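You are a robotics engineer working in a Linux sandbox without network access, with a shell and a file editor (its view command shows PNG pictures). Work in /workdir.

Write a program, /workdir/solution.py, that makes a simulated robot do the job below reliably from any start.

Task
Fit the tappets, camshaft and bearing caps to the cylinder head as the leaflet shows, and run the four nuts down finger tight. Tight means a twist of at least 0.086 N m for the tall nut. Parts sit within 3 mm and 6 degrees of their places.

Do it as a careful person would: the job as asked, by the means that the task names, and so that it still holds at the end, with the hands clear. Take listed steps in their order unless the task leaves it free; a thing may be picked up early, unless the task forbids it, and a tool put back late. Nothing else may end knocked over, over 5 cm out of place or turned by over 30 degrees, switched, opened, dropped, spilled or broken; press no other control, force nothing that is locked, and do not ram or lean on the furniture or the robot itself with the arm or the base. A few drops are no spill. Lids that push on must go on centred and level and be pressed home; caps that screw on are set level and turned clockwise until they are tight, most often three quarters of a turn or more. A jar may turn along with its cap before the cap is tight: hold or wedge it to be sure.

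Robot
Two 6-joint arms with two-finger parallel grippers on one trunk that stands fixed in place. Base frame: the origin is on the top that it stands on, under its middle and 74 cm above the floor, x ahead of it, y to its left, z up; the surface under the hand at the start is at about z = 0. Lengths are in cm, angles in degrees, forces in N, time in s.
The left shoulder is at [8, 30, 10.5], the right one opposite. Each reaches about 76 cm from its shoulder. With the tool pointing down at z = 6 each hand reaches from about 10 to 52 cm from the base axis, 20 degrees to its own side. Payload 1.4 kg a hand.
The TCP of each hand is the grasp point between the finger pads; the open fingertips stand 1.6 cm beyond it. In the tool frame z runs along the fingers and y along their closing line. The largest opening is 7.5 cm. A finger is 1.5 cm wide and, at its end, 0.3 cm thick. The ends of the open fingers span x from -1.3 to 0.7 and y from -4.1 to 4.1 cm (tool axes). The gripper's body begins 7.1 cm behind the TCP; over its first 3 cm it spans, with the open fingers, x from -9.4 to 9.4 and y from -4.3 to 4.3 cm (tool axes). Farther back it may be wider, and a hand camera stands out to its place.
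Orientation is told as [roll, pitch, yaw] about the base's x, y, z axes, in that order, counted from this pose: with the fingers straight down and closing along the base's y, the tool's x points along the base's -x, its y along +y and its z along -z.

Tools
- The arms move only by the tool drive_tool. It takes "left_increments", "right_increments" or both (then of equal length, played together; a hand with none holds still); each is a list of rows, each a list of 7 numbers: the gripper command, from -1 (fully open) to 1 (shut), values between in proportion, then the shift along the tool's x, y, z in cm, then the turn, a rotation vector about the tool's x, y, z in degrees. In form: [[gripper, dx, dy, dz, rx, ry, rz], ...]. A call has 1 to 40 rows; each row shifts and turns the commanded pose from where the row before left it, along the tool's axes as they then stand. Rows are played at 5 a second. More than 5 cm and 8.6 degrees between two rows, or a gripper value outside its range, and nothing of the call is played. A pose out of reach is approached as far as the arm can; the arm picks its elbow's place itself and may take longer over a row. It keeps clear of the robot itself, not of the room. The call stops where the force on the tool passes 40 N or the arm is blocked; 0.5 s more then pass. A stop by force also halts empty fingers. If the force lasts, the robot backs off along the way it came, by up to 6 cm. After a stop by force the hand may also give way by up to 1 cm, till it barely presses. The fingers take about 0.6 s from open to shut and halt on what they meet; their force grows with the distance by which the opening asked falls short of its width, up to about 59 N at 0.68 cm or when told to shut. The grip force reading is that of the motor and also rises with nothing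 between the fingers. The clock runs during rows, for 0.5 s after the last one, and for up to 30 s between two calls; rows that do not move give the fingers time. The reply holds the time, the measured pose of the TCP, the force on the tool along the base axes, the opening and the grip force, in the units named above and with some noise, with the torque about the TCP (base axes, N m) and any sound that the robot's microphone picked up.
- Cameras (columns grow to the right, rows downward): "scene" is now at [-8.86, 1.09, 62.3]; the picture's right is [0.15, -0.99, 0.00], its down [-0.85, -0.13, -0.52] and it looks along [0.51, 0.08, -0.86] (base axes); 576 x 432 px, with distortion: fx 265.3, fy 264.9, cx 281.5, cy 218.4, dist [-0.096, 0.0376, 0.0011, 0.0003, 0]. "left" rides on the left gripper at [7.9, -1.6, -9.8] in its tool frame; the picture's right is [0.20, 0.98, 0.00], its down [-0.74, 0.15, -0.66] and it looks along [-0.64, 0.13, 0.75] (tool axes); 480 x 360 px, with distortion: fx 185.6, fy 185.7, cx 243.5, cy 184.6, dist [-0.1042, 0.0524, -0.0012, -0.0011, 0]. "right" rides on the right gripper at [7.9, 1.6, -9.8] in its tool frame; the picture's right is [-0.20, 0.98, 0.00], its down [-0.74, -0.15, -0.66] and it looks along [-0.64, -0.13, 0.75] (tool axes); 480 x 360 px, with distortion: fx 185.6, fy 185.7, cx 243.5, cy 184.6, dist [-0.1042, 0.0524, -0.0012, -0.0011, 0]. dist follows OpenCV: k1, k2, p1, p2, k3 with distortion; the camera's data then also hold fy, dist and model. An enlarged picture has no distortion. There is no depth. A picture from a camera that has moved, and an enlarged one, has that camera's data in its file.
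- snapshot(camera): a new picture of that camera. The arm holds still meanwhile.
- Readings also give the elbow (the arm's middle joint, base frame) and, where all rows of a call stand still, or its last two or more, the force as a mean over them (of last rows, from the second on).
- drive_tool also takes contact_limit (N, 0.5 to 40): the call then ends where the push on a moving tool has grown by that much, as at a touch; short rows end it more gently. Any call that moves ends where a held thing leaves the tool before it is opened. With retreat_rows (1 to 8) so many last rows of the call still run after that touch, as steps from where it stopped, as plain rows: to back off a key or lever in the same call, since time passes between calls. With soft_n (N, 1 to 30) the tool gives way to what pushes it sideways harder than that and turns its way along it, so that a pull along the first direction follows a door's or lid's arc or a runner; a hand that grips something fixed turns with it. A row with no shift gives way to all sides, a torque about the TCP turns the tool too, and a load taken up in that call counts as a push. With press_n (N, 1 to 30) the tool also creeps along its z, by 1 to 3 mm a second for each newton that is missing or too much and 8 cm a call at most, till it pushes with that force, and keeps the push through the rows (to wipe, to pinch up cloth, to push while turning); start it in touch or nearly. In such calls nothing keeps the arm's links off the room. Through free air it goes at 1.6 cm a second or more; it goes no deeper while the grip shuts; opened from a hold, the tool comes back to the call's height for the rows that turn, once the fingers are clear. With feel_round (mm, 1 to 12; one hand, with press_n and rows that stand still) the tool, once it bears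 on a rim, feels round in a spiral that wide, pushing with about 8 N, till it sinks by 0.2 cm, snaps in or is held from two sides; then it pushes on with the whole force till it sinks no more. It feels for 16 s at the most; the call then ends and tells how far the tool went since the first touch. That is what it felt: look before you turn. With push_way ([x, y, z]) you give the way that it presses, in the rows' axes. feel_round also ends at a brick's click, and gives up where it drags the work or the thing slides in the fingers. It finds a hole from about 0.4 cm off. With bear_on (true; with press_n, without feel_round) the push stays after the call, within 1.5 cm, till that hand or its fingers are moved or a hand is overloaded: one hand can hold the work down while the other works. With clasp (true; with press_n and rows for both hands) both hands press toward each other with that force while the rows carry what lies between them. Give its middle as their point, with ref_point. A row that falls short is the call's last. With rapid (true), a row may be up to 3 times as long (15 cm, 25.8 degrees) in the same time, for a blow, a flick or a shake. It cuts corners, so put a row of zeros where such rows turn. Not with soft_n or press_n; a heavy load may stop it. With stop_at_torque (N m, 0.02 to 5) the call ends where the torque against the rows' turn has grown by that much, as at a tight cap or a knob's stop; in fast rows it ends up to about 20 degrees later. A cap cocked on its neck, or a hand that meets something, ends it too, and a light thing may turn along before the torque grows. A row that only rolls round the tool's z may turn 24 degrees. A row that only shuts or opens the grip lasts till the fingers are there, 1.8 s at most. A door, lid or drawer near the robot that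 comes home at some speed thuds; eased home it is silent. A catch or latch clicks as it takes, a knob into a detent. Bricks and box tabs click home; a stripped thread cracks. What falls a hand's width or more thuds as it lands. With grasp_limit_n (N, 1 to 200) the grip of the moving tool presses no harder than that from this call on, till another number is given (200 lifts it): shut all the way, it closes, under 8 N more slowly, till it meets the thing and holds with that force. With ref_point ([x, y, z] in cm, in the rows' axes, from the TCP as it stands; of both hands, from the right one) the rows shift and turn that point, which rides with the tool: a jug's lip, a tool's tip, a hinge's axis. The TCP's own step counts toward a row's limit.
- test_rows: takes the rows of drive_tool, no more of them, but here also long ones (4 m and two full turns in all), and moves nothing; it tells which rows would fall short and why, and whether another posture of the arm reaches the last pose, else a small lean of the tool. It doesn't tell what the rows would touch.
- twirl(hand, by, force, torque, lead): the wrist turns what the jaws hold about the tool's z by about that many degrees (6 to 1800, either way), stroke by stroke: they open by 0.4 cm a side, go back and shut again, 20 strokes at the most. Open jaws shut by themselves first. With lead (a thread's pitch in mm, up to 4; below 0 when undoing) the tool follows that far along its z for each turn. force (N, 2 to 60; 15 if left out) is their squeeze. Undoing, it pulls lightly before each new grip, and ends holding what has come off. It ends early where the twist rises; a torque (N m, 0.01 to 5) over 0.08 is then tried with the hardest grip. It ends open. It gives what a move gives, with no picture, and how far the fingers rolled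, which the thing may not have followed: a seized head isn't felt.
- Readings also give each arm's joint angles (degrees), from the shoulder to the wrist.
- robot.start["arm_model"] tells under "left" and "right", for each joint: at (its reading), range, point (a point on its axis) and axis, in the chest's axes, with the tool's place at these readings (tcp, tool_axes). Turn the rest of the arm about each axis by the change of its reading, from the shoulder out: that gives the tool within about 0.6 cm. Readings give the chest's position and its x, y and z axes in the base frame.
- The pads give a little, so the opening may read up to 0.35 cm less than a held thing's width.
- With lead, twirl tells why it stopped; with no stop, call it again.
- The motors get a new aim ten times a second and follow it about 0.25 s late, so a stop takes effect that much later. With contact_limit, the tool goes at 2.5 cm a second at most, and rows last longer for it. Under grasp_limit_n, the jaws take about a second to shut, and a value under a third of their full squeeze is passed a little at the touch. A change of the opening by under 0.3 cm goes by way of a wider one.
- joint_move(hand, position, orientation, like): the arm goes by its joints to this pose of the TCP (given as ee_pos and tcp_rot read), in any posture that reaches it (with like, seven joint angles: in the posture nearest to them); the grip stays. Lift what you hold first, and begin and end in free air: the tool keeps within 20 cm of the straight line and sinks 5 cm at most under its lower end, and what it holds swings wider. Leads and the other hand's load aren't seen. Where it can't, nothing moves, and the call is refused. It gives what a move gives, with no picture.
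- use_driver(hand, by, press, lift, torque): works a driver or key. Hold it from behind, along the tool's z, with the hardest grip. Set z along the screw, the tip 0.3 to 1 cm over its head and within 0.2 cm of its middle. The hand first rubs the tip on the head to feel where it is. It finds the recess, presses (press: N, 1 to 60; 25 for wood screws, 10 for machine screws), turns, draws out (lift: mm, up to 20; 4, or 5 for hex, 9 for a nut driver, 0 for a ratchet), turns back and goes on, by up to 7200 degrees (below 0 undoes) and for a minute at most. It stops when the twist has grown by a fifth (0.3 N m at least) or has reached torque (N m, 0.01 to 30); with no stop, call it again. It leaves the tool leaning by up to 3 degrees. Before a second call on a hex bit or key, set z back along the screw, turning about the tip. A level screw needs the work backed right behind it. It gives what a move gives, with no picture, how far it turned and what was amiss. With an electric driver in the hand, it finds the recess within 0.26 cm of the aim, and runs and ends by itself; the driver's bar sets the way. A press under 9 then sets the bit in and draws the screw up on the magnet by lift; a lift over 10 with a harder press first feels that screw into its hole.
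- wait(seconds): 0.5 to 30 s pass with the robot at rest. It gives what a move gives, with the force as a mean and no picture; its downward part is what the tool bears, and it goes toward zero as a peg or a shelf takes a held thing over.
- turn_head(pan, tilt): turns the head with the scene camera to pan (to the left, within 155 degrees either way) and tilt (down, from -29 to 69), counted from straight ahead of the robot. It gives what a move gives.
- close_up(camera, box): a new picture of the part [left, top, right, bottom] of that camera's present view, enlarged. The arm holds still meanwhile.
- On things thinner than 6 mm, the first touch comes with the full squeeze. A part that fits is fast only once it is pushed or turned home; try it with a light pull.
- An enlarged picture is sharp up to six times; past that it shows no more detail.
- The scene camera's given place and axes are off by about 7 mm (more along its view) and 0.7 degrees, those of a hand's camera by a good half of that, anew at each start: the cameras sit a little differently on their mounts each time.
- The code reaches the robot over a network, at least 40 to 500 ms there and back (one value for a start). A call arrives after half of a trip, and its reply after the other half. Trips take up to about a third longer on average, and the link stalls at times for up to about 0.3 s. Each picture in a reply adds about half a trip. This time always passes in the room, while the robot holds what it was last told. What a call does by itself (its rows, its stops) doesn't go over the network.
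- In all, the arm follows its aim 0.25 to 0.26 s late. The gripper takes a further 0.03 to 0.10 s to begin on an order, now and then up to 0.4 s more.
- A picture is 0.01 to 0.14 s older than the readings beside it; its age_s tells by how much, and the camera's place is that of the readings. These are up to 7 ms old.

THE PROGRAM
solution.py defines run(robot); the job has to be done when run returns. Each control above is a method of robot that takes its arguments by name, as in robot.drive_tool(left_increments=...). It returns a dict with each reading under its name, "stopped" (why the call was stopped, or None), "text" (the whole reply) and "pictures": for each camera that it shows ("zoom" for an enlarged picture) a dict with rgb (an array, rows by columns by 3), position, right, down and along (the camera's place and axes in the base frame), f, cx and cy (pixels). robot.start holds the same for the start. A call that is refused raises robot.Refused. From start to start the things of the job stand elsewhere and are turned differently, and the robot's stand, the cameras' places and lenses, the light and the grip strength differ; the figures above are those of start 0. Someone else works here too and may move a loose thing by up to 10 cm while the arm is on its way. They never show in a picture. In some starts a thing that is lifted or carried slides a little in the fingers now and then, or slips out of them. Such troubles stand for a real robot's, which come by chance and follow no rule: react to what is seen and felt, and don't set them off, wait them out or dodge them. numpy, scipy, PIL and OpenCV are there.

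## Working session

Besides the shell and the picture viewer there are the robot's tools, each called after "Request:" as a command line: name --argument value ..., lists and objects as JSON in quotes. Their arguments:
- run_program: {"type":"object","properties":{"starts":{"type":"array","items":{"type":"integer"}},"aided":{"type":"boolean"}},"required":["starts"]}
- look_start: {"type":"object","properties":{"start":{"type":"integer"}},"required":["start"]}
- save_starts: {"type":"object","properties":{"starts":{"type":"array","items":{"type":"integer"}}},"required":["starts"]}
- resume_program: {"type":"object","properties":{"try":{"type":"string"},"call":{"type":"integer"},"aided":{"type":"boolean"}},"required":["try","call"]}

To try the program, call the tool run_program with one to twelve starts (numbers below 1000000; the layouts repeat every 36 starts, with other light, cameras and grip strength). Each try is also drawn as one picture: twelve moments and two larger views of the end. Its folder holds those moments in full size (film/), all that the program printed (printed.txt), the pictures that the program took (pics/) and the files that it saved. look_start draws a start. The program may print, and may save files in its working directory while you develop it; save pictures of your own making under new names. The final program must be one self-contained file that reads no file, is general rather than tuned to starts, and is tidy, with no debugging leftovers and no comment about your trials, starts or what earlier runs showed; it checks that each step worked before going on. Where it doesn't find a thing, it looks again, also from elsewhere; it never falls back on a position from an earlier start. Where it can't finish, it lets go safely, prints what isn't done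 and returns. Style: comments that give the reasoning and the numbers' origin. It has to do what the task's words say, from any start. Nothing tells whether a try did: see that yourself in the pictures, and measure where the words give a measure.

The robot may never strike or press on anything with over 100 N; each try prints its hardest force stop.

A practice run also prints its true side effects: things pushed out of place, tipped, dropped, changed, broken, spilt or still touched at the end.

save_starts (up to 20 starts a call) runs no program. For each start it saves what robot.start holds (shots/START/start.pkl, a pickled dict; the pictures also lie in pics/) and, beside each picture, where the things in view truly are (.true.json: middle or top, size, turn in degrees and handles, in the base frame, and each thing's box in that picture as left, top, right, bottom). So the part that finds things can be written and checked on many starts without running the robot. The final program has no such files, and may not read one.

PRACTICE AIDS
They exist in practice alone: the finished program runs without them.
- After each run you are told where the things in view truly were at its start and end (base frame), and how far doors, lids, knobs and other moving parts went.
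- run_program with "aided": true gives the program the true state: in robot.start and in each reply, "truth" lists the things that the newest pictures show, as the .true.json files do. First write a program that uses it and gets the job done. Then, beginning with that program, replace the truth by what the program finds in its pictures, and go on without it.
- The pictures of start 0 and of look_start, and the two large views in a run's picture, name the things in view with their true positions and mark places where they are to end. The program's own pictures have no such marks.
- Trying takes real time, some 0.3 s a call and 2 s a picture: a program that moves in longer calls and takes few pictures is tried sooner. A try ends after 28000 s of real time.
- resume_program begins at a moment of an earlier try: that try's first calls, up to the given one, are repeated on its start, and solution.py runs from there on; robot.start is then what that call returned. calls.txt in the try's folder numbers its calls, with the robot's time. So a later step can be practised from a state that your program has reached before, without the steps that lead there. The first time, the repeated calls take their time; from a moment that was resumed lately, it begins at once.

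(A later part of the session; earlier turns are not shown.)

```bash
cd /workdir && cat src/e_arm.py src/f_eyes.py
```

```text
# ---------------------------------------------------------------- the arm: its bulk and its motion

class Trouble(Exception):
    """A step did not work out; whoever catches it looks again and tries anew."""


def finger_balls():
    """Balls (x, y, z, radius) that fill one finger, y counted from its inner face."""
    balls, z = [], FINGER_TIP - 0.15
    while z > FINGER[-1, 0]:
        back, thick = (np.interp(-z, -FINGER[:, 0], FINGER[:, i]) for i in (1, 2))
        r, step = thick / 2, max(0.4, 0.55 * thick)
        xs = np.linspace(back + r, FINGER_FRONT - r, 2 + int((FINGER_FRONT - back - thick) / step))
        balls += [(x, r, z, r) for x in xs]
        z -= step
    return np.array(balls)


FINGER_BALLS = finger_balls()
# The gripper's plate and motor, and the camera on its stalk, from the robot's description.
HAND_BALLS = np.array([(x, y, -8.7, 2.0) for x in (-7.6, -5.3, -3, -0.7) for y in (-2.6, 0, 2.6)]
                      + [(-4.4, 0, z, 3.4) for z in (-11.5, -14, -16.6)]
                      + [(x, 0, -12, 1.8) for x in (0.5, 3, 5.5)])
CAMERA_RADIUS, LINK_RADIUS = 2.4, 3.8


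def balls_of(model, step=0.45):
    """Points (x, y, z, 0) spread over the edges of a model's solids."""
    points = []
    for solid in model.solids:
        for face in ConvexHull(solid.corners).simplices:
            for a, b in itertools.combinations(solid.corners[face], 2):
                points += list(np.linspace(a, b, 2 + int(np.linalg.norm(b - a) / step)))
    points = np.array(points)
    points = points[np.unique(np.floor(points / step), axis=0, return_index=True)[1]]
    return np.c_[points, np.zeros(len(points))]


def clearance(centres, radii, solids, floor=0.0, enough=3.0):
    """For each row of balls the least gap to the solids and the level `floor`, counted up to `enough`."""
    flat = centres.reshape(-1, 3)
    gaps = np.minimum(centres[..., 2] - radii - floor, enough).ravel()
    radii = np.broadcast_to(radii, centres.shape[:-1]).ravel()
    rise = flat[:, 2] - radii - enough
    order = np.argsort(rise)
    for solid in solids:
        low, high = solid.corners.min(0), solid.corners.max(0)
        near = order[:np.searchsorted(rise, high[2], sorter=order)]
        for axis in (1, 0):
            near = near[np.abs(flat[near, axis] - (low[axis] + high[axis]) / 2)
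                        < (high[axis] - low[axis]) / 2 + radii[near] + enough]
        if len(near):
            outside = np.linalg.norm(np.maximum(np.maximum(low - flat[near], flat[near] - high), 0), axis=1)
            inside = solid.distance(flat[near])
            gaps[near] = np.minimum(gaps[near], np.where(outside > 0, np.maximum(outside, inside), inside) - radii[near])
    return gaps.reshape(centres.shape[:-1]).min(-1)


def line_of(a, b, step=1.5):
    """Postures from a to b, without a, about `step` cm apart at the hand."""
    n = 1 + int(np.abs((b - a) * LEVERS).sum() / step)
    return np.linspace(a, b, n + 1)[1:]


def drawn_back(T, distance):
    """Tool poses moved as nearly upward as they can be without a finger brushing what lies between the two."""
    way = unit(Z - T[..., 2:3, 1] * T[..., :3, 1])
    return poses(T[..., :3, 3] + distance * way, T[..., :3, :3])


LEVERS = np.radians([40, 35, 30, 22, 17, 10])  # cm that the hand's far parts move for a degree of each joint
FRICTION = np.array([0.22, 0.62, 0.5, 0.3, 0.38, 0.35])  # degrees by which each joint trails its command
PLAY = np.array([0.135, 0, 0, 0, 0.035, 0.04])  # degrees by which a link trails its motor; weight holds the others
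STIFFNESS = np.array([80, 80, 80, 10, 10, 10]) * 100 * np.pi / 180  # N cm for a degree off the command
WIDEST = 7.5


class Arm:
    """One arm. Postures are in motor degrees; tool poses are true ones, as far as the calibration knows."""

    def __init__(self, robot, side):
        self.robot, self.side = robot, side
        self.chain = Chain(robot.start, side)
        self.q = self.first_q = self.chain.solve(read_pose(robot.start, side))
        self.play = np.zeros(6)
        self.note(robot.start)
        self.aim = self.q.copy()  # the commanded posture, which the robot keeps but does not tell
        self.asked, self.left_over = WIDEST, np.eye(4)
        self.told_mount = inv(read_pose(robot.start, side)) @ View(robot.start["pictures"][side]).read
        self.mount = self.told_mount
        self.errors = np.zeros(13)  # six joint offsets, the give of four joints under the hand's weight, a shift
        self.load = None  # the balls of a held thing, in the tool's axes
        self.weight, self.weight_at = 0.0, np.zeros(3)

    def note_pose(self, T):
        q = self.chain.solve(T)
        self.q, self.play = q, np.clip(self.play - (q - self.q), -PLAY, PLAY)

    def note(self, reply):
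        self.note_pose(read_pose(reply, self.side))
        self.opening = reply[self.side + "_opening"]
        self.force = np.array(reply[self.side + "_contact_force"])
        self.moment = np.array(reply[self.side + "_moment"])

    def bent(self, q, errors=None):
        """The true joint angles at motor angles q."""
        errors = self.errors if errors is None else errors
        joints, R = self.chain.frame(q)
        hand = joints[..., 3, :] + 6 * R[..., 2]
        hinge = spin(2, q[..., 0])[..., 1]
        axes = np.stack([hinge, hinge, hinge, (R @ spin(2, -q[..., 5]))[..., 0]], -2)
        levers = (np.cross(hand[..., None, :] - joints, -Z) * axes).sum(-1)
        true = q + errors[:6]
        true[..., 1:5] += errors[6:10] * levers
        return true

    def tool(self, q=None, errors=None):
        errors = self.errors if errors is None else errors
        return pose(errors[10:]) @ self.chain.tool(self.bent(self.q + self.play if q is None else q, errors))

    def posture(self, T):
        q = true = self.chain.solve(pose(-self.errors[10:]) @ T)
        for _ in range(2):
            q = true - (self.bent(q) - q)
        return q

    def balls(self, q, opening, load=None):
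        """Centres (postures x balls x 3) and radii of the balls that fill the hand, and centres along the arm."""
        fingers = [FINGER_BALLS * [1, s, 1, 1] + [0, s * opening / 2, 0, 0] for s in (-1, 1)]
        own = np.concatenate(fingers + [HAND_BALLS, [np.r_[self.mount[:3, 3], CAMERA_RADIUS]]]
                             + ([] if load is None else [load]))
        joints, R = self.chain.frame(self.bent(np.atleast_2d(q)))
        joints += self.errors[10:]
        hand = joints[:, 3:] + (own[:, :3] + self.chain.reach) @ R.transpose(0, 2, 1)
        links = [np.linspace(joints[:, i], joints[:, i + 1], n, axis=1) for i, n in ((0, 6), (1, 7), (2, 2))]
        return hand, own[:, 3], np.concatenate(links, 1)

    def gaps(self, q, solids, opening=None, load=None, tips=0.0):
        """For each posture the least gap to the solids and the mat, and from the hand to its own arm.

        The fingertips and the load are credited with `tips` cm above the mat, where they are meant to come near it.
        """
        hand, radii, links = self.balls(q, self.opening if opening is None else opening, load)
        floor = np.where(radii < 0.4, -tips, 0.0)
        own = [self.chain.base + z * Z for z in (2, 6, 10)]
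        own = np.concatenate([np.broadcast_to(own, (len(links), 3, 3)), links[:, :5]], 1)
        apart = np.linalg.norm(hand[:, ::2, None] - own[:, None], axis=-1).min(-1) - radii[::2]
        return np.minimum.reduce([clearance(hand, radii, solids, floor), clearance(links[:, 2:], LINK_RADIUS, solids),
                                  apart.min(-1) - LINK_RADIUS - 2.5])

    def solids(self, q=None):
        """This arm as others have to see it."""
        q = self.q if q is None else q
        joints = self.chain.frame(self.bent(q))[0] + self.errors[10:]
        T = self.tool(q)
        links = [drum(a - 4 * unit(b - a), b + 4 * unit(b - a), 4.8, 8) for a, b in zip(joints, joints[1:])]
        hand = [box((-9.4, 1), (-6.5, 6.5), (-19, -5)), drum(self.mount[:3, 3] + X, (0, 0, -12), 2.6, 8)]
        foot = drum(self.chain.base, self.chain.base + 13 * Z, 5.5, 8)
        return [foot] + links + moved(hand + Fingers(self.opening).screens, T)

    def give(self, q, force, point=(0, 0, 0)):
        """Degrees by which the command must lead q for a point of the tool to bear with that force (N)."""
        arm = self.chain.tool(q)[:3, :3] @ np.asarray(point, float)
        return self.chain.jacobian(q).T @ np.r_[force, np.cross(arm, force)] / STIFFNESS

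    def command(self, q):
        """The command that holds the arm at q with its load."""
        return q + self.give(q, self.weight * Z, self.weight_at) if self.weight else q

    def rows(self, postures, openings):
        """The rows through postures, and what their rounding leaves over. The robot counts in hundredths, and
        rows add up, so each row makes good the rounding of the one before."""
        tools, scale = self.chain.tool(np.array(postures)), np.r_[1, 1, 1, np.degrees([1, 1, 1])]
        T, rows = tools[0] @ self.left_over, []
        for target, opening in zip(tools[1:], openings):
            row = (gap(T, target) * scale).round(2)
            T = nudge(T, row / scale)
            rows.append([float(1 - 2 * opening / WIDEST), *row.tolist()])
        return rows, inv(tools[-1]) @ T

    def allows(self, postures, opening):
        """Whether the robot's own guard against touching itself lets the arm go through these postures."""
        path = np.r_[np.linspace(self.aim, postures[0], 7), postures[1:]]
        reply = self.robot.test_rows(**{self.side + "_increments": self.rows(path, [opening] * len(path))[0]})
        return f"{len(path) - 1} (row" not in reply["text"]

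    def drive(self, aims, openings=None, step=3.0, **options):
        """Play commanded postures, in rows of at most `step` cm. Tells whether the robot stopped early."""
        path, asked = [self.aim], []
        for i, aim in enumerate(aims):
            aim = np.clip(aim, self.chain.limits[:, 0] + 0.2, self.chain.limits[:, 1] - 0.2)
            self.asked = self.asked if openings is None else openings[i]
            for n in itertools.count(1):
                part = np.linspace(path[-1], aim, n + 1)
                T = self.chain.tool(part)
                d = np.array([gap(a, b) for a, b in zip(T, T[1:])])
                if np.linalg.norm(d[:, :3], axis=1).max() < step and np.linalg.norm(d[:, 3:], axis=1).max() < np.radians(8.4):
                    break
            path += list(part[1:])
            asked += [self.asked] * n
        rows, self.left_over = self.rows(path, asked)
        for first in range(0, len(rows), 40):
            chunk = rows[first:first + 40]
            reply = self.robot.drive_tool(**{self.side + "_increments": chunk}, **options)
            self.note(reply)
            self.aim = path[first + len(chunk)]
            if reply["stopped"] or "out of reach" in reply["text"]:
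                slipped = self.load is not None and "left the tool" in reply["text"]
                self.weight *= not slipped
                self.aim = self.command(self.q)  # after a stop the command lies about where the tool is
                if slipped:
                    raise Trouble("a part slipped out of the fingers")
                return True
        return False

    def glide(self, postures, step=3.0, **options):
        """Move along postures; each joint's command leads by its friction, so that it arrives."""
        aims, before = [], self.q + self.play
        lead = np.clip(self.aim - self.command(before), -FRICTION, FRICTION)
        for q in postures:
            moves = np.abs(q - before) > 0.12
            lead = np.where(moves, (FRICTION + PLAY) * np.sign(q - before), 0.7 * lead)
            aims.append(self.command(q) + lead)
            before = np.where(moves, q, before)
        return self.drive(aims, step=step, **options)

    def straight(self, T, step=1.5, **options):
        """Move the tool in a straight line to T."""
        start = self.tool()
        d = gap(start, T)
        n = 1 + int(max(np.linalg.norm(d[:3]) / step, np.degrees(np.linalg.norm(d[3:])) / 6))
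        postures = self.posture(np.array([nudge(start, d * (i + 1) / n) for i in range(n)]))
        if np.isnan(postures).any():
            raise Trouble("a straight move leaves the arm's reach")
        return self.glide(postures, step=2 * step, **options)

    def settle(self, T, tolerance=0.06, tries=4):
        """Come to rest at T in free air. A dying shake frees each joint from its friction."""
        q = self.posture(T)
        if np.isnan(q).any():
            raise Trouble("a pose is out of the arm's reach")
        for _ in range(tries):
            rest = self.command(q)
            self.drive([rest + (-1) ** i * FRICTION * (2 - 0.17 * i) for i in range(8)] + [rest])
            # The arm now stands at its command, so a difference is an error in what we hold the command to be.
            off, self.play = self.q - q, np.zeros(6)
            self.aim = self.aim + np.where(np.abs(off) > FRICTION, 0.9, 0.4) * off
            miss = self.tool()[:3, 3] - T[:3, 3]
            if np.linalg.norm(miss * [1, 1, 0.4]) < tolerance:
                break

    def land(self, T, tolerance=0.06, tries=5):
        """Come down onto T. The joints stop short by their friction, but by the same each time that they come
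        from the same side: so back off and come again, with the miss taken off."""
        q = self.posture(T)
        back = self.posture(up(T, 0.7)) - q
        if np.isnan(back).any():
            raise Trouble("a pose is out of the arm's reach")
        back = np.where(back < 0, -1, 1) * np.maximum(np.abs(back), 0.5)
        lead = -np.sign(back) * (FRICTION + PLAY)
        for _ in range(tries):
            rest = self.command(q)
            self.drive([rest + back - lead] * 2 + [rest + back / 2 + lead, rest + lead, rest + lead])
            lead -= 0.5 * (self.q + self.play - q)
            if np.linalg.norm((self.tool() - T)[:3, 3] * [1, 1, 0.15]) < tolerance:
                break

    def push(self, start, end, step=0.4, **options):
        """Go on as far as from one tool pose to the other, the command keeping its present lead."""
        d = gap(start, end)
        n = 1 + int(max(np.linalg.norm(d[:3]) / step, np.degrees(np.linalg.norm(d[3:])) / 6))
        postures = self.posture(np.array([nudge(start, d * i / n) for i in range(n + 1)]))
        if np.isnan(postures).any():
            raise Trouble("a straight move leaves the arm's reach")
        return self.drive(self.aim + postures[1:] - postures[0], **options)

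    def lower(self, T):
        """Push down to the height of T. Where friction or a rim holds the tool back, the command goes on by up to
        7 mm, which is about 6 N. Tells how far above T the tool has stayed."""
        for most in (np.inf, 0.35, 0.35):
            above = self.tool()[2, 3] - T[2, 3]
            if above > 0.15:
                self.push(up(T, above), up(T, above - min(above, most)), 0.3)
        return self.tool()[2, 3] - T[2, 3]

    def grip(self, opening, rows=4, **options):
        self.drive([self.aim] * rows, [opening] * rows, **options)

    def unload(self):
        """Leave the load's weight to what it rests on, or the hand would spring up as it opens."""
        if self.weight:
            bearing = self.command(self.q) - self.q
            self.weight = 0.0
            self.drive(np.linspace(self.aim, self.aim - bearing, 5))

    def route(self, goal, solids, margin=1.5):
        """Corner postures of a free way to the goal, or None. Near its ends it may be as tight as they are."""
        start, rng = self.q, np.random.default_rng(0)
        ends = self.gaps(np.array([start, goal]), solids, load=self.load)

        def free(corners):
            q = np.concatenate([line_of(a, b) for a, b in zip([start] + corners, corners)])
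            far = [np.abs((q - end) * LEVERS).sum(1) for end in (start, goal)]
            need = np.minimum(margin, np.minimum(ends[0] + 0.1 * far[0], ends[1] + 0.1 * far[1]) - 0.25)
            return all((self.gaps(q[i::3], solids, load=self.load) >= need[i::3]).all() for i in range(min(3, len(q))))

        if free([goal]):
            return [goal]
        # Detours: two postures along the way, raised at the shoulder and otherwise varied.
        for spread in (0.5, 1.0, 2.0):
            share = np.sort(rng.choice([0, 0, 0.3, 0.5, 0.7, 1, 1], (150, 2)), axis=1)[..., None]
            change = rng.normal(0, spread, (150, 1, 6)) * [3, 6, 10, 12, 6, 12] - [0, 12 * spread, 0, 0, 0, 0]
            vias = start + share * (goal - start) + change + rng.normal(0, 3 * spread, (150, 2, 6))
            vias = np.clip(vias, self.chain.limits[:, 0] + 4, self.chain.limits[:, 1] - 4)
            vias = vias[self.gaps(vias.reshape(-1, 6), solids, load=self.load).reshape(-1, 2).min(1) > margin]
            ways = [[a, b, goal] for a, b in vias]
            ways.sort(key=lambda way: np.linalg.norm(np.diff([start] + way, axis=0) * LEVERS, axis=1).sum())
            for way in ways:
                if free(way):
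                    return way
        return None

    def travel(self, goal, solids, margin=1.5, step=3.5):
        way = None if np.isnan(goal).any() else self.route(goal, solids, margin)
        if way is None:
            raise Trouble(f"no free way for the {self.side} arm")
        if self.glide(way, step):
            raise Trouble(f"the {self.side} arm was stopped on its way")


# ---------------------------------------------------------------- cameras and calibration

class Eye:
    """A camera, on an arm or (without one) on the pole. Its views carry `pose`, where it truly was."""

    def __init__(self, robot, name, arm=None):
        self.robot, self.name, self.arm = robot, name, arm
        picture = robot.start["pictures"][name]
        self.size = np.array(picture["rgb"].shape[1::-1], float)
        self.f, self.c = picture["f"], np.array([picture["cx"], picture["cy"]])
        self.bulge = picture["dist"][:2]
        self.error = np.eye(4)  # the pole camera's true place in its told axes
        self.read = View(picture).read

    def where(self):
        return self.arm.tool() @ self.arm.mount if self.arm else self.read @ self.error

    def develop(self, picture):
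        view = View(picture)
        self.read, view.eye = view.read, self
        if self.arm:
            self.arm.note_pose(view.read @ inv(self.arm.told_mount))
            view.q = self.arm.q + self.arm.play
            view.fingers = moved(Fingers(self.arm.opening).screens, inv(self.arm.mount))
        else:
            view.fingers = []
        view.pose = self.where()
        return view

    def snapshot(self):
        return self.develop(self.robot.snapshot(camera=self.name)["pictures"][self.name])

    def pixels(self, points, camera=None):
        """Where points show in the plain picture, and which of them lie in it."""
        q = apply(inv(self.where() if camera is None else camera), points)
        xy = q[..., :2] / np.maximum(q[..., 2:], 1e-3)
        r2 = np.minimum((xy ** 2).sum(-1, keepdims=True), 1.5)
        pixels = self.c + self.f * xy * (1 + self.bulge[0] * r2 + self.bulge[1] * r2 ** 2)
        return pixels, (q[..., 2] > 2) & ((pixels > 0) & (pixels < self.size)).all(-1)

    def zoom(self, points, margin=0.0, widest=1.0):
        """A close-up of the points with `margin` cm round them, at most that share of the picture wide."""
        points = np.atleast_2d(points)
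        pixels, shown = self.pixels(points)
        if not shown.any():
            raise Trouble(f"the {self.name} camera does not face what it should look at")
        low, high = pixels[shown].min(0), pixels[shown].max(0)
        pad = 2 * margin * self.f / np.linalg.norm(points[shown].mean(0) - self.where()[:3, 3])
        size = self.size * np.clip(((high - low + pad) / self.size).max(), 1 / 6, widest)
        corner = np.clip((low + high - size) / 2, 0, self.size - size)
        frame = [int(round(v)) for v in (*corner, *(corner + size))]
        return self.develop(self.robot.close_up(camera=self.name, box=frame)["pictures"]["zoom"])


def loosened(info, T, shift, degrees):
    """What is known of a model at T in a camera's axes, if that camera is itself unsure by so much."""
    A = adjoint(inv(T))
    return np.linalg.inv(np.linalg.inv(info + 1e-3 * np.eye(6)) + A @ np.linalg.inv(prior_of(shift, degrees)) @ A.T)


class Calibration:
    """Joint errors, camera mounts and the head's place, solved together from all sightings so far."""

    # How far each unknown may be off at first: joint offsets (degrees; the wrist has the large ones), their give
    # (degrees for a cm of the hand's lever), the arm's place (cm), and a camera's place (cm) and turn (degrees).
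    ARM = np.r_[0.5, 0.4, 0.5, 2.5, 2.5, 3.0, 0.004, 0.004, 0.008, 0.015, [0.2] * 3, [0.35] * 6]
    GIVE = np.array([0.013, 0.013, 0.013, 0.045])
    POLE = np.r_[0.6, 0.6, 1.0, [0.6] * 3]

    def __init__(self, eyes, head):
        self.eyes, self.first_head, self.head = eyes, head, head
        self.spans = {"left": slice(0, 19), "right": slice(19, 38), "scene": slice(38, 44)}
        self.scale = np.r_[self.ARM, self.ARM, self.POLE, 3.0, 3.0, 5.0]
        self.x = np.zeros(len(self.scale))
        self.sightings = {name: [] for name in eyes}

    def add(self, view, fit, of_head=True):
        """A fit of the head or, in a hand's camera, of that hand's fingers."""
        slack = (0.02, 0.05) if not of_head else (0.05, 0.17) if view.eye.arm else (0.1, 0.1)
        weight = np.linalg.cholesky(loosened(fit.info, fit.T, *slack)).T
        self.sightings[view.eye.name].append((view.q if view.eye.arm else view.read, inv(fit.T), weight, of_head))

    def unpack(self, x, name):
        """A camera's joint errors and mount, and the head's pose."""
        values = x * self.scale
        own, arm = values[self.spans[name]], self.eyes[name].arm
        mount = nudge(arm.told_mount if arm else np.eye(4), np.r_[own[-6:-3], np.radians(own[-3:])])
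        if arm:  # the readings are right where the arm first stood, whatever the offsets are
            own[6:10] += self.GIVE
            own[10:13] += (arm.chain.tool(arm.first_q) - arm.chain.tool(arm.first_q + own[:6]))[:3, 3]
        return own[:-6], mount, self.first_head @ flat_pose(values[-3], values[-2], 0, values[-1])

    def misses(self, x, name):
        errors, mount, head = self.unpack(x, name)
        arm = self.eyes[name].arm
        at, seen, weight, of_head = (np.array(column) for column in zip(*self.sightings[name]))
        carrier = arm.tool(at, errors) if arm else at
        D = seen @ np.where(of_head[:, None, None], np.linalg.inv(carrier @ mount) @ head, inv(mount))
        return np.einsum("nij,nj->ni", weight, np.c_[D[:, :3, 3], turn_of(D[:, :3, :3])])

    def solve(self):
        n = len(self.x)
        for _ in range(5):
            A, b = np.eye(n), -self.x
            for name in (name for name in self.eyes if self.sightings[name]):
                miss = self.misses(self.x, name)
                trust = 1 / (1 + (miss ** 2).sum(1) / 30)  # a sighting that disagrees with the rest counts less
                J = np.zeros(miss.shape + (n,))
                for i in np.r_[self.spans[name], n - 3:n]:
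                    J[..., i] = (self.misses(self.x + 1e-4 * np.eye(n)[i], name) - miss) / 1e-4
                A += np.einsum("s,sij,sik->jk", trust, J, J)
                b = b - np.einsum("s,sij,si->j", trust, J, miss)
            self.x = self.x + np.linalg.solve(A, b)
        for name, eye in self.eyes.items():
            errors, mount, self.head = self.unpack(self.x, name)
            if eye.arm:
                eye.arm.errors, eye.arm.mount = errors, mount
            else:
                eye.error = mount
```

```bash
cd /workdir && cat src/g_cell.py src/h_find.py
```

```text
# ---------------------------------------------------------------- the work cell: what stands where

SIDES = {"left": 1, "right": -1}
# The camera's pole with its foot, and the plates that the arms stand on.
STAND = [drum((0, 0, 0), (0, 0, 5), 5.3, 12), drum((0, 0, 0), (-8, 0, 36), 2.6, 8)]
STAND += [box((1.5, 9.1), (y - 10.2, y + 10.2), (0, 0.8)) for y in (-30, 30)]
# Until the parts are found, any spot of the mat may hold one, the camshaft's sprocket being the tallest.
ANY_PART = [box((-20, 80), (-80, 80), (0, 5.5))]


def on_plane(view, pixels, z):
    """Where the rays through the pixels meet the level z, and which of them go down at all."""
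    rays = view.ray(pixels) @ view.pose[:3, :3].T
    down = rays[..., 2] < -0.05
    return view.pose[:3, 3] + rays * ((z - view.pose[2, 3]) / np.minimum(rays[..., 2], -0.05))[..., None], down


def grid_of(view):
    return np.stack(np.meshgrid(np.arange(view.size[0]), np.arange(view.size[1])), -1)


def head_in(view, model):
    """The head in a view from the pole, found by the two red ends of its plate."""
    r, g, b = np.log(view.soft(0.6) + 12).transpose(2, 0, 1)
    red = cv2.dilate(((r - g > 0.35) & (g - b < 0.3)).astype(np.uint8), np.ones((2, 2)))
    ends = [(x, y, 0.6) for x in np.arange(-5.5, 6) for y in (-14.3, -13.3, 15.9, 16.9)]
    beside = [(x, y, 0.6) for x in np.arange(-5.5, 6) for y in (-18, -6, 8, 20.5)]
    places = np.array([(x, y, 0) for x in np.arange(5, 55.0) for y in np.arange(-35, 36.0)])
    ranked = []
    for yaw in range(0, 180, 5):
        pixels = view.pixel(apply(inv(view.pose), places[:, None] + np.r_[ends, beside] @ about(Z, yaw).T))
        u, v = np.clip(np.rint(pixels).astype(int), 0, view.size - 1).transpose(2, 0, 1)
        hits = red[v, u].reshape(len(places), 2, -1, 4).mean(2)
        # Each end counts by its root, so that two half hidden ends beat one patch of something red.
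        score = np.sqrt(hits[:, 0, :2].mean(1)) + np.sqrt(hits[:, 0, 2:].mean(1)) - 2 * hits[:, 1].mean(1)
        ranked.append((score.max(), yaw, places[score.argmax()]))
    guesses = [inv(view.pose) @ pose(place, about(Z, yaw)) @ T for _, yaw, place in sorted(ranked, key=lambda r: -r[0])[:5]
               for T in (np.eye(4), flat_pose(0, 2.5, 0, 180))]
    return search(view, model, guesses, prior_of((3, 3, 1), (1, 1, 6)), 4.0, tries=6)


def levelled(T):
    """The nearest pose that stands upright on the mat."""
    return flat_pose(T[0, 3], T[1, 3], 0, yaw_of(T[:3, 0]))


def tool_poses(arm, points, lean, side, roll):
    """Tool poses at the points: the tip leans outward and sideways, and the tool is rolled about itself."""
    bearing = np.degrees(np.arctan2(*(points - arm.chain.base)[:, 1::-1].T))
    return poses(points, spin(2, bearing) @ spin(1, -lean) @ TOOL_DOWN @ spin(0, side) @ spin(2, roll))


def parked(arm, bearing=20.0):
    """The arm folded up over its own corner, turned outward by the bearing."""
    return np.array([SIDES[arm.side] * bearing, -25, 115, 65, 90, 0])


class Part:
    """A loose part: lying at `rests`, or held by `arm` at `held` in the tool's axes."""

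    def __init__(self, model, rests):
        self.model, self.rests = model, rests
        self.arm = self.held = None
        self.place = None  # its place on the head, once it is fitted there
        self.snug = self.tight = False  # of a nut: the twist has begun to rise, and has been checked

    @property
    def pose(self):
        return self.arm.tool() @ self.held if self.arm else self.rests

    def solids(self):
        return moved(self.model.solids, self.pose)


class Cell:
    """The robot and everything it knows of the table."""

    def __init__(self, robot):
        self.robot = robot
        self.arms = {side: Arm(robot, side) for side in SIDES}
        self.eyes = {side: Eye(robot, side, arm) for side, arm in self.arms.items()}
        self.eyes["scene"] = Eye(robot, "scene")
        self.head_model, self.leaflet_model = Head(), Leaflet()
        self.calibration = self.leaflet = self.mat = None
        self.parts = []
        self.unknown = ANY_PART
        self.rng = np.random.default_rng(1)

    @property
    def head(self):
        return self.calibration.head

    def fixtures(self):
        solids = list(STAND)
        if self.calibration:
            solids += moved(self.head_model.bulk + rest_solids(), self.head)
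        if self.leaflet is not None:
            solids += moved(self.leaflet_model.solids, self.leaflet)
        if self.mat is not None:  # a wall stands along the mat's far edge
            far = min(apply(inv(self.head), self.mat.corners)[:, 0].max(), 47.0) - 1
            solids.append(box((far, far + 10), (-120, 120), (0, 120)).moved(self.head))
        return solids

    def other(self, arm):
        return next(other for other in self.arms.values() if other is not arm)

    def obstacles(self, arm, but=None, others=None):
        """All that is in an arm's way; `others` is a posture that the other arm will have by then."""
        loose = [s for part in self.parts if part is not but and not part.arm for s in part.solids()]
        return self.fixtures() + loose + self.unknown + self.other(arm).solids(others)

    def park(self, arm, bearing=20.0):
        goal = parked(arm, bearing)
        if np.abs(arm.q - goal).max() > 3:
            arm.travel(goal, self.obstacles(arm), 2.5)

    def aim_scene(self, pan, tilt=60.0):
        self.robot.turn_head(pan=float(pan), tilt=float(tilt))
        return self.eyes["scene"].snapshot()

    def find_head(self):
        eye = self.eyes["scene"]
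        for pan in (0, 30, -30, 60, -60):
            view = self.aim_scene(pan)
            fit = head_in(view, self.head_model)
            if fit.score < 0.55:
                continue
            rough = view.pose @ fit.T
            view = eye.zoom(apply(rough, self.head_model.plate.corners), 5.0)
            guesses = [inv(view.pose) @ rough @ T for T in (np.eye(4), flat_pose(0, 2.5, 0, 180))]
            fit = search(view, self.head_model, guesses, prior_of(2, 2), 2.0)
            if fit.score > 0.6:
                self.calibration = Calibration(self.eyes, levelled(view.pose @ fit.T))
                self.calibration.add(view, fit)
                self.calibration.solve()
                return
        raise Trouble("the cylinder head is not to be seen")

    def sight_fingers(self, arm):
        """Pin the hand camera's place against the open fingers."""
        model = Fingers(arm.opening)
        tips = [(x, s * model.half, z) for s in (-1, 1) for x, z in ((0.6, 1.5), (-2.7, -1), (0.6, -4))]
        view = self.eyes[arm.side].zoom(apply(arm.tool(), tips), 1.5)
        T = inv(arm.mount)
        reach = 1.2 * view.f / np.linalg.norm(T[:3, 3])
        starts = [swung(view, T, shift) for _, shift in best_shifts(view, model, T, reach, count=2)]
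        fit = max((fit_edges(view, model, start, prior_of(0.4, 0.4), 12, (), T) for start in starts + [T]),
                  key=lambda fit: fit.score)
        if fit.score > 0.6:
            self.calibration.add(view, fit, of_head=False)
        return fit

    def screens(self, view, but=None):
        """What may hide things from a view, in its camera's axes."""
        solids = [s for part in self.parts if part is not but for s in part.solids()]
        return moved(solids, inv(view.pose)) + view.fingers

    def sight_head(self, arm, near=None, unsure=False):
        """Fit the head in a hand's camera, note the sighting, and give the head's pose as this arm has it."""
        eye = self.eyes[arm.side]
        if near is None:
            view = eye.zoom(apply(self.head, self.head_model.edges(10 * Z).arrays()[0]), 1.0, 0.7 if unsure else 0.5)
        else:
            view = eye.zoom(near, 7.0, 0.5)
        T, screens = inv(view.pose) @ self.head, self.screens(view)
        middle = apply(inv(T), view.ray(view.size / 2) * np.linalg.norm(apply(T, 7 * Z)) * 0.9)
        if unsure:  # the roll joint has the largest error
            guesses = [inv(arm.mount) @ pose(R=about(Z, roll)) @ arm.mount @ T for roll in (0, -3, 3, -6, 6)]
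            fit = search(view, self.head_model, guesses, prior_of(2, 4), 4.0, screens, point=middle)
        else:
            # Fitted parts may hide most of it; the calibration then has to make up for what does not show.
            point = middle if near is None else apply(inv(self.head), near)
            prior = prior_of(0.7, 1.5) if near is None else prior_at(T, 0.15, 0.5, point)
            fit = search(view, self.head_model, [T], prior, 1.0 if near is None else 0.5, screens, 2, point)
        self.shown(view, self.head_model, fit, screens)  # dev
        if fit.score < 0.6 or fit.count < (100 if near is None else 20):
            return None
        self.calibration.add(view, fit)
        return view.pose @ fit.T

    def calibrate(self, arm, count=6):
        """Look at the head from postures that differ as much as they can, at first from well away."""
        self.sight_fingers(arm)
        n, rng, eye = 1500, self.rng, self.eyes[arm.side]
        points = apply(self.head, rng.uniform((-18, -22, 4), (8, 22, 22), (n, 3)))
        q = arm.posture(tool_poses(arm, points, rng.uniform(-5, 40, n), rng.normal(0, 10, n), rng.uniform(-100, 100, n)))
        q = q[arm.chain.room(q) > 3]
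        marks = apply(self.head, [(x, y, 8) for x in (-4, 4) for y in (-11, -6, 0, 6, 13)])
        cameras = arm.tool(q) @ arm.mount
        facing = np.array([np.mean(np.abs(eye.pixels(marks, C)[0] / eye.size - (0.5, 0.35)).max(1) < 0.27) for C in cameras])
        q = q[(facing > 0.55) & (cameras[:, 2, 3] > 17)]
        done = []
        for _ in range(2 * count):
            solids = self.obstacles(arm)
            margin = 2.9 if len(done) < 2 else 2.0
            unlike = np.min([np.linalg.norm((q - p) / [20, 15, 20, 15, 10, 50], axis=1) for p in done], axis=0) \
                if done else arm.tool(q)[:, 2, 3]
            unlike[arm.gaps(q, solids) < margin] = -1
            if len(done) == count or unlike.max() < 0:
                break
            goal, q = q[unlike.argmax()], np.delete(q, unlike.argmax(), 0)
            if arm.route(goal, solids, margin) is None:
                continue
            arm.travel(goal, solids, margin)
            if self.sight_head(arm, unsure=len(done) < 4) is not None:
                done.append(goal)
                self.calibration.solve()
        if len(done) < 3:
            raise Trouble(f"the {arm.side} camera does not make out the head")


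# ---------------------------------------------------------------- finding the loose parts

def greenness(view, sigma=0.8):
    """Log of green over red: about 0.45 on the mat and 0 on metal, whatever the light."""
    soft = view.soft(sigma)
    return np.log((soft[..., 1] + 12) / (soft[..., 0] + 12))


def silhouette(view, solids, grow=0.0):
    """The pixels that solids (base axes) cover, each grown by so many cm."""
    mask = np.zeros(view.size[::-1], np.uint8)
    for solid in solids:
        q = apply(inv(view.pose), solid.corners)
        front, back = q[q[:, 2] >= 2], q[q[:, 2] < 2]
        if len(front):
            cuts = front[:, None] + (back - front[:, None]) * ((2 - front[:, 2:]) / (back[:, 2] - front[:, 2:]))[..., None]
            q = np.r_[front, cuts.reshape(-1, 3)]
            pixels = view.pixel(q[:, None] + ring_points((0, 0, 0), grow, 6)).reshape(-1, 2)
            cv2.fillConvexPoly(mask, cv2.convexHull(np.rint(pixels).astype(np.int32)), 1)
    return mask > 0


def mat_in(view):
    """The mat as a thin solid: the hull of the picture's large green areas."""
    green = greenness(view, 1.5)
    green = (green > np.percentile(green, 90) - 0.17).astype(np.uint8)
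    _, labels, stats, _ = cv2.connectedComponentsWithStats(cv2.erode(green, np.ones((3, 3))))
    ground, down = on_plane(view, grid_of(view), 0.0)
    points = ground[down & (labels > 0) & (stats[labels, cv2.CC_STAT_AREA] > 300)][:, :2]
    outline = cv2.approxPolyDP(cv2.convexHull(points.astype(np.float32)), 1.0, True)[:, 0]
    return Solid([(x, y, z) for x, y in outline for z in (-50, 50)])


def leaflet_in(view, model, head, screens):
    """The card stands behind the head and faces the same way, give or take."""
    guesses = [inv(view.pose) @ head @ flat_pose(x, y, 0, yaw) for x in (27, 34) for y in (-6, 6) for yaw in (-10, 0, 10)]
    return search(view, model, guesses, prior_of((6, 6, 0.5), (0.7, 0.7, 6)), 8.0, screens, 8, 13 * Z)


def lying(model, lie, yaw, spot):
    """A model in one of its ways to lie, turned by the yaw, with its middle over the spot."""
    T = flat_pose(0, 0, 0, yaw) @ lie
    return pose((np.asarray(spot) - apply(T, model.middle)) * [1, 1, 0]) @ T


class Patch:
    """A connected part of a picture that is neither mat nor anything known."""

    def __init__(self, view, mask):
        self.mask, pixels = mask, np.argwhere(mask)[:, ::-1]
        self.points = on_plane(view, pixels, 1.2)[0]
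        self.middle = self.points.mean(0)
        self.area = len(pixels) * (np.linalg.norm(self.middle - view.pose[:3, 3]) / view.f) ** 2
        way = np.linalg.eigh(np.cov((self.points - self.middle)[:, :2].T) + 1e-6 * np.eye(2))[1][:, 1]
        self.yaw, self.length = yaw_of(way), np.ptp(self.points[:, :2] @ way)
        colours = np.log(view.soft(0.7)[mask] + 12)
        self.brass = np.mean(colours[:, 0] - colours[:, 2] > 0.45)


class Finder(Cell):
    """Looks for the loose parts."""

    def __init__(self, robot):
        super().__init__(robot)
        self.large, self.small = Tappet("large tappet", 1.45), Tappet("small tappet", 1.2)
        self.camshaft, self.cap, self.nut = Camshaft(), Cap(), Nut()
        self.wanted = {self.large: 2, self.small: 2, self.camshaft: 1, self.cap: 2, self.nut: 4}
        self.dropped = set()  # the kinds of part that may lie in any way
        self.unseen = None

    def missing(self):
        return [model for model, count in self.wanted.items() if sum(p.model is model for p in self.parts) < count]

    def on_head(self, T):
        x, y, z = apply(inv(self.head), T[:3, 3])
        return abs(x) < 7 and -14 < y < 17 and z > 4

    def known(self, view):
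        """All that a view should show, apart from the camera's own housing."""
        solids = self.fixtures() + [s for part in self.parts for s in part.solids()]
        return solids + [s for arm in self.arms.values() for s in arm.solids() if s.distance(view.pose[:3, 3]) > 1]

    def find_room(self):
        """The mat with the wall behind it, and the leaflet."""
        bearing = yaw_of(apply(self.head, 30 * X))
        for pan, tilt in ((0, 60), (bearing, 50), (bearing - 20, 45), (bearing + 20, 55)):
            view = self.aim_scene(pan, tilt)
            if self.mat is None:
                self.mat = mat_in(view)
            screens = moved([s for arm in self.arms.values() for s in arm.solids()], inv(view.pose))
            fit = leaflet_in(view, self.leaflet_model, self.head, screens)
            self.shown(view, self.leaflet_model, fit, screens)  # dev
            if fit.score > 0.6 and fit.count > 80:
                self.leaflet = levelled(view.pose @ fit.T)
                return
        raise Trouble("the leaflet is not to be seen")

    def strange(self, view):
        """For each pixel 1 where bare mat should show and does not, -1 where it does, and 0 elsewhere."""
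        ground, down = on_plane(view, grid_of(view), 0.0)
        free = down & (self.mat.distance(ground) < -2.5) & ~silhouette(view, self.known(view), 0.6)
        if free.sum() < 100:
            return np.zeros(free.shape, int)
        green, light = greenness(view), view.soft(0.8)[..., 1]
        strange = (green < np.median(green[free]) - 0.15) | (light < 0.3 * np.median(light[free]))
        return np.where(cv2.morphologyEx(strange.astype(np.uint8), cv2.MORPH_CLOSE, np.ones((3, 3))), 1, -1) * free

    def patches(self, view):
        count, labels, stats, _ = cv2.connectedComponentsWithStats((self.strange(view) > 0).astype(np.uint8))
        found = [Patch(view, labels == i) for i in range(1, count) if stats[i, cv2.CC_STAT_AREA] > 5]
        return sorted((patch for patch in found if patch.area > 0.6), key=lambda patch: -patch.area)

    def fit_part(self, view, model, guesses, reach, screens, prior=None, tries=3):
        """The best fit from guesses in base axes. Without a prior the part is taken to lie level as guessed."""
        def level(T):
            return prior_at(view.pose @ T, (2, 2, 0.15), (0.5, 0.5, 10), model.middle)

        fit = search(view, model, [inv(view.pose) @ T for T in guesses], level if prior is None else prior,
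                     reach, screens, tries, model.middle)
        if model.name == "camshaft" and fit.score > 0.3 and reach > 0.9:
            # Only the lobes show how it is rolled, so try it all round.
            rolled = [fit.T @ pose(R=about(Y, roll)) for roll in range(0, 360, 30)]
            fits = [fit_edges(view, model, T, prior_of(0.3, (1, 15, 2)), 5.0, screens) for T in rolled]
            fit = max(fits, key=lambda fit: fit.score)
        return fit

    def lies_at(self, model, rank, spot, yaw=None):
        """Guesses for a part in one of its lies; `yaw` is the direction of its length, if that is known."""
        lie, period = model.lies[rank]
        yaws = range(0, max(period, 1), 15) if yaw is None else \
            [yaw + flip + off for flip in range(0, period, 180) for off in (0, -6, 6, -14, 14)]
        return [lying(model, lie, yaw, spot) for yaw in yaws]

    def identify(self, view, patch):
        """The small part that explains the patch, if any. It stands upright unless it clearly does not."""
        screens = moved(self.known(view), inv(view.pose))
        models = [m for m in self.missing() if (m is self.nut) == (patch.brass > 0.4) or patch.length > 5]
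        best = (0.0, None, None)
        for rank in range(3):
            for model in models:
                likely = rank == 0 or model in self.dropped
                if model is self.camshaft or rank >= len(model.lies) or (not likely and best[0] > 0.6):
                    continue
                guesses = self.lies_at(model, rank, patch.middle, patch.yaw if min(model.length, patch.length) > 5 else None)
                fit = self.fit_part(view, model, guesses, 1.0 + 0.5 * min(abs(model.length - patch.length), 8), screens)
                T = view.pose @ fit.T
                covered = (silhouette(view, moved(model.solids, T), 0.2) & patch.mask).sum() / patch.mask.sum()
                merit = fit.score * fit.count / (fit.count + 8) * min(1.0, 0.75 + covered / 2) * (covered > 0.1)
                merit -= 0.1 * (not likely)
                self.shown(view, model, fit, screens, f"rank {rank} merit {merit:.2f} covered {covered:.2f}")  # dev
                if merit > best[0]:
                    best = (merit, model, T)
        return Part(*best[1:]) if best[0] > 0.55 else None

    def find_camshaft(self, view, patches):
        """Much of it may be hidden: try every way that it could lie through a patch without crossing bare mat."""
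        strange = self.strange(view)
        strange[cv2.dilate((strange > 0).astype(np.uint8), np.ones((3, 3))) > 0] = 1
        yaws = np.arange(0, 180, 4.0)
        ways = spin(2, yaws)[:, None, :, 1]
        spots = np.array([patch.middle for patch in patches[:8]])
        spots += (view.pose[:3, 3] - spots) * 0.8 / (view.pose[2, 3] - 1.2)  # its axis is about 2 cm up
        middles = spots[:, None, None] + ways * np.arange(-12, 12.5)[:, None]
        points = middles[..., None, :] + ways[..., None, :] * np.linspace(-11.5, 11.5, 24)[:, None]
        pixels = np.rint(view.pixel(apply(inv(view.pose), points))).astype(int)
        u, v = np.moveaxis(np.clip(pixels, 0, view.size - 1), -1, 0)
        seen = strange[v, u] * view.inside(pixels)
        merit = (seen > 0).sum(-1) - 2 * (seen < 0).sum(-1) + 4 * np.minimum(clearance(points, 1.1, self.fixtures()), 0)
        for _ in range(2):
            best = np.unravel_index(merit.argmax(), merit.shape)
            if merit[best] < 2:
                return
            spot, yaw = middles[best], yaws[best[1]]
            merit[(np.linalg.norm(middles - spot, axis=-1) < 5) & (np.abs(wrap(yaws - yaw, 180)) < 15)[:, None]] = 0
            if self.check_camshaft(view.eye, self.lies_at(self.camshaft, 0, spot, yaw), 3.0):
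                return

    def check_camshaft(self, eye, guesses, reach, prior=None):
        view = eye.zoom(apply(guesses[0], corners_of(self.camshaft.solids)), 1 + reach)
        screens = moved(self.known(view), inv(view.pose))
        fit = self.fit_part(view, self.camshaft, guesses, reach, screens, prior, 6)
        self.shown(view, self.camshaft, fit, screens)  # dev
        if fit.score > 0.55 and fit.count > 80:
            self.parts.append(Part(self.camshaft, view.pose @ fit.T))
        return self.camshaft not in self.missing()

    def scan(self, eye):
        """Take a picture, and a close-up of each patch in it."""
        view = eye.snapshot()
        hidden = silhouette(view, self.known(view), 1.5)
        q = apply(inv(view.pose), self.unseen)
        u, v = np.clip(np.rint(view.pixel(q)).astype(int), 0, view.size - 1).T
        self.unseen = self.unseen[hidden[v, u] | (q[:, 2] < 2) | ~view.inside(view.pixel(q), 10)]
        patches = self.patches(view)
        if self.camshaft in self.missing() and patches and patches[0].length > 11:
            self.find_camshaft(view, patches)
        for patch in self.patches(view)[:20]:
            if self.missing() in ([], [self.camshaft]) or silhouette(view, self.known(view), 0.6)[patch.mask].mean() > 0.8:
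                continue
            close = eye.zoom(patch.points, 3.0)
            for _ in range(3):  # parts that lie close together make one patch
                near = [p for p in self.patches(close) if np.linalg.norm(p.middle - patch.middle) < 1.5 + patch.length / 2]
                part = self.identify(close, near[0]) if near else None
                if part is None:
                    break
                self.parts.append(part)
        if self.camshaft in self.missing() and self.patches(view):
            self.find_camshaft(view, self.patches(view))

    def viewpoint(self, arm):
        """A free posture whose camera sees the most of the unseen mat, and how much that is."""
        n, rng, eye = 600, self.rng, self.eyes[arm.side]
        points = self.unseen[rng.integers(len(self.unseen), size=n)] + rng.uniform((-12, -12, 10), (8, 12, 26), (n, 3))
        q = arm.posture(tool_poses(arm, points, rng.uniform(-10, 50, n), rng.normal(0, 12, n), rng.uniform(-110, 110, n)))
        q = np.r_[q[arm.chain.room(q) > 3][:100], [parked(arm)]]
        q = q[arm.gaps(q, self.obstacles(arm)) > 2.5]
        screens, seen = self.fixtures() + self.other(arm).solids(), []
        for camera in arm.tool(q) @ arm.mount:
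            pixels, shown = eye.pixels(self.unseen, camera)
            shown &= (np.abs(pixels / eye.size - (0.5, 0.27)) < (0.4, 0.21)).all(1)  # the fingers fill the lower half
            shown &= np.linalg.norm(self.unseen - camera[:3, 3], axis=1) < 50
            seen.append(in_sight(camera[:3, 3], self.unseen[shown], screens, 0.7).sum())
        return (max(seen), q[np.argmax(seen)]) if seen else (0, None)

    def survey(self):
        """Find the parts on the mat anew: from the pole, then with the hands wherever that can't see."""
        for arm in self.arms.values():
            self.park(arm)
        self.parts, self.unknown = [part for part in self.parts if self.on_head(part.pose)], ANY_PART
        cells = np.array([(x, y, 1.0) for x in np.arange(-15, 75, 2.0) for y in np.arange(-70, 71, 2.0)])
        reach = np.min([np.linalg.norm(cells - arm.chain.base, axis=1) for arm in self.arms.values()], axis=0)
        cells = cells[(self.mat.distance(cells) < -3) & (reach > 7) & (reach < 60)]
        self.unseen = cells[clearance(cells[:, None], 0.0, self.fixtures(), -9) > 0.7]
        self.aim_scene(0)
        if self.camshaft in self.missing():
            rest = self.head @ REST
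            self.check_camshaft(self.eyes["scene"], [rest, rest @ flat_pose(0, 0, 0, 180)], 1.0, prior_of(0.3, 1))
        self.scan(self.eyes["scene"])
        if self.missing():
            for arm in self.arms.values():
                self.park(arm, -15)
            self.scan(self.eyes["scene"])
            for arm in self.arms.values():
                self.park(arm)
        for _ in range(10):
            if not self.missing() or not len(self.unseen):
                break
            (count, q), arm = max(((self.viewpoint(arm), arm) for arm in self.arms.values()), key=lambda v: v[0][0])
            self.note("viewpoint", arm.side, count, len(self.unseen), [m.name for m in self.missing()])  # dev
            if count and arm.route(q, self.obstacles(arm), 2.5):
                arm.travel(q, self.obstacles(arm), 2.5)
                self.scan(self.eyes[arm.side])
                self.park(arm)
        self.unknown = []
```

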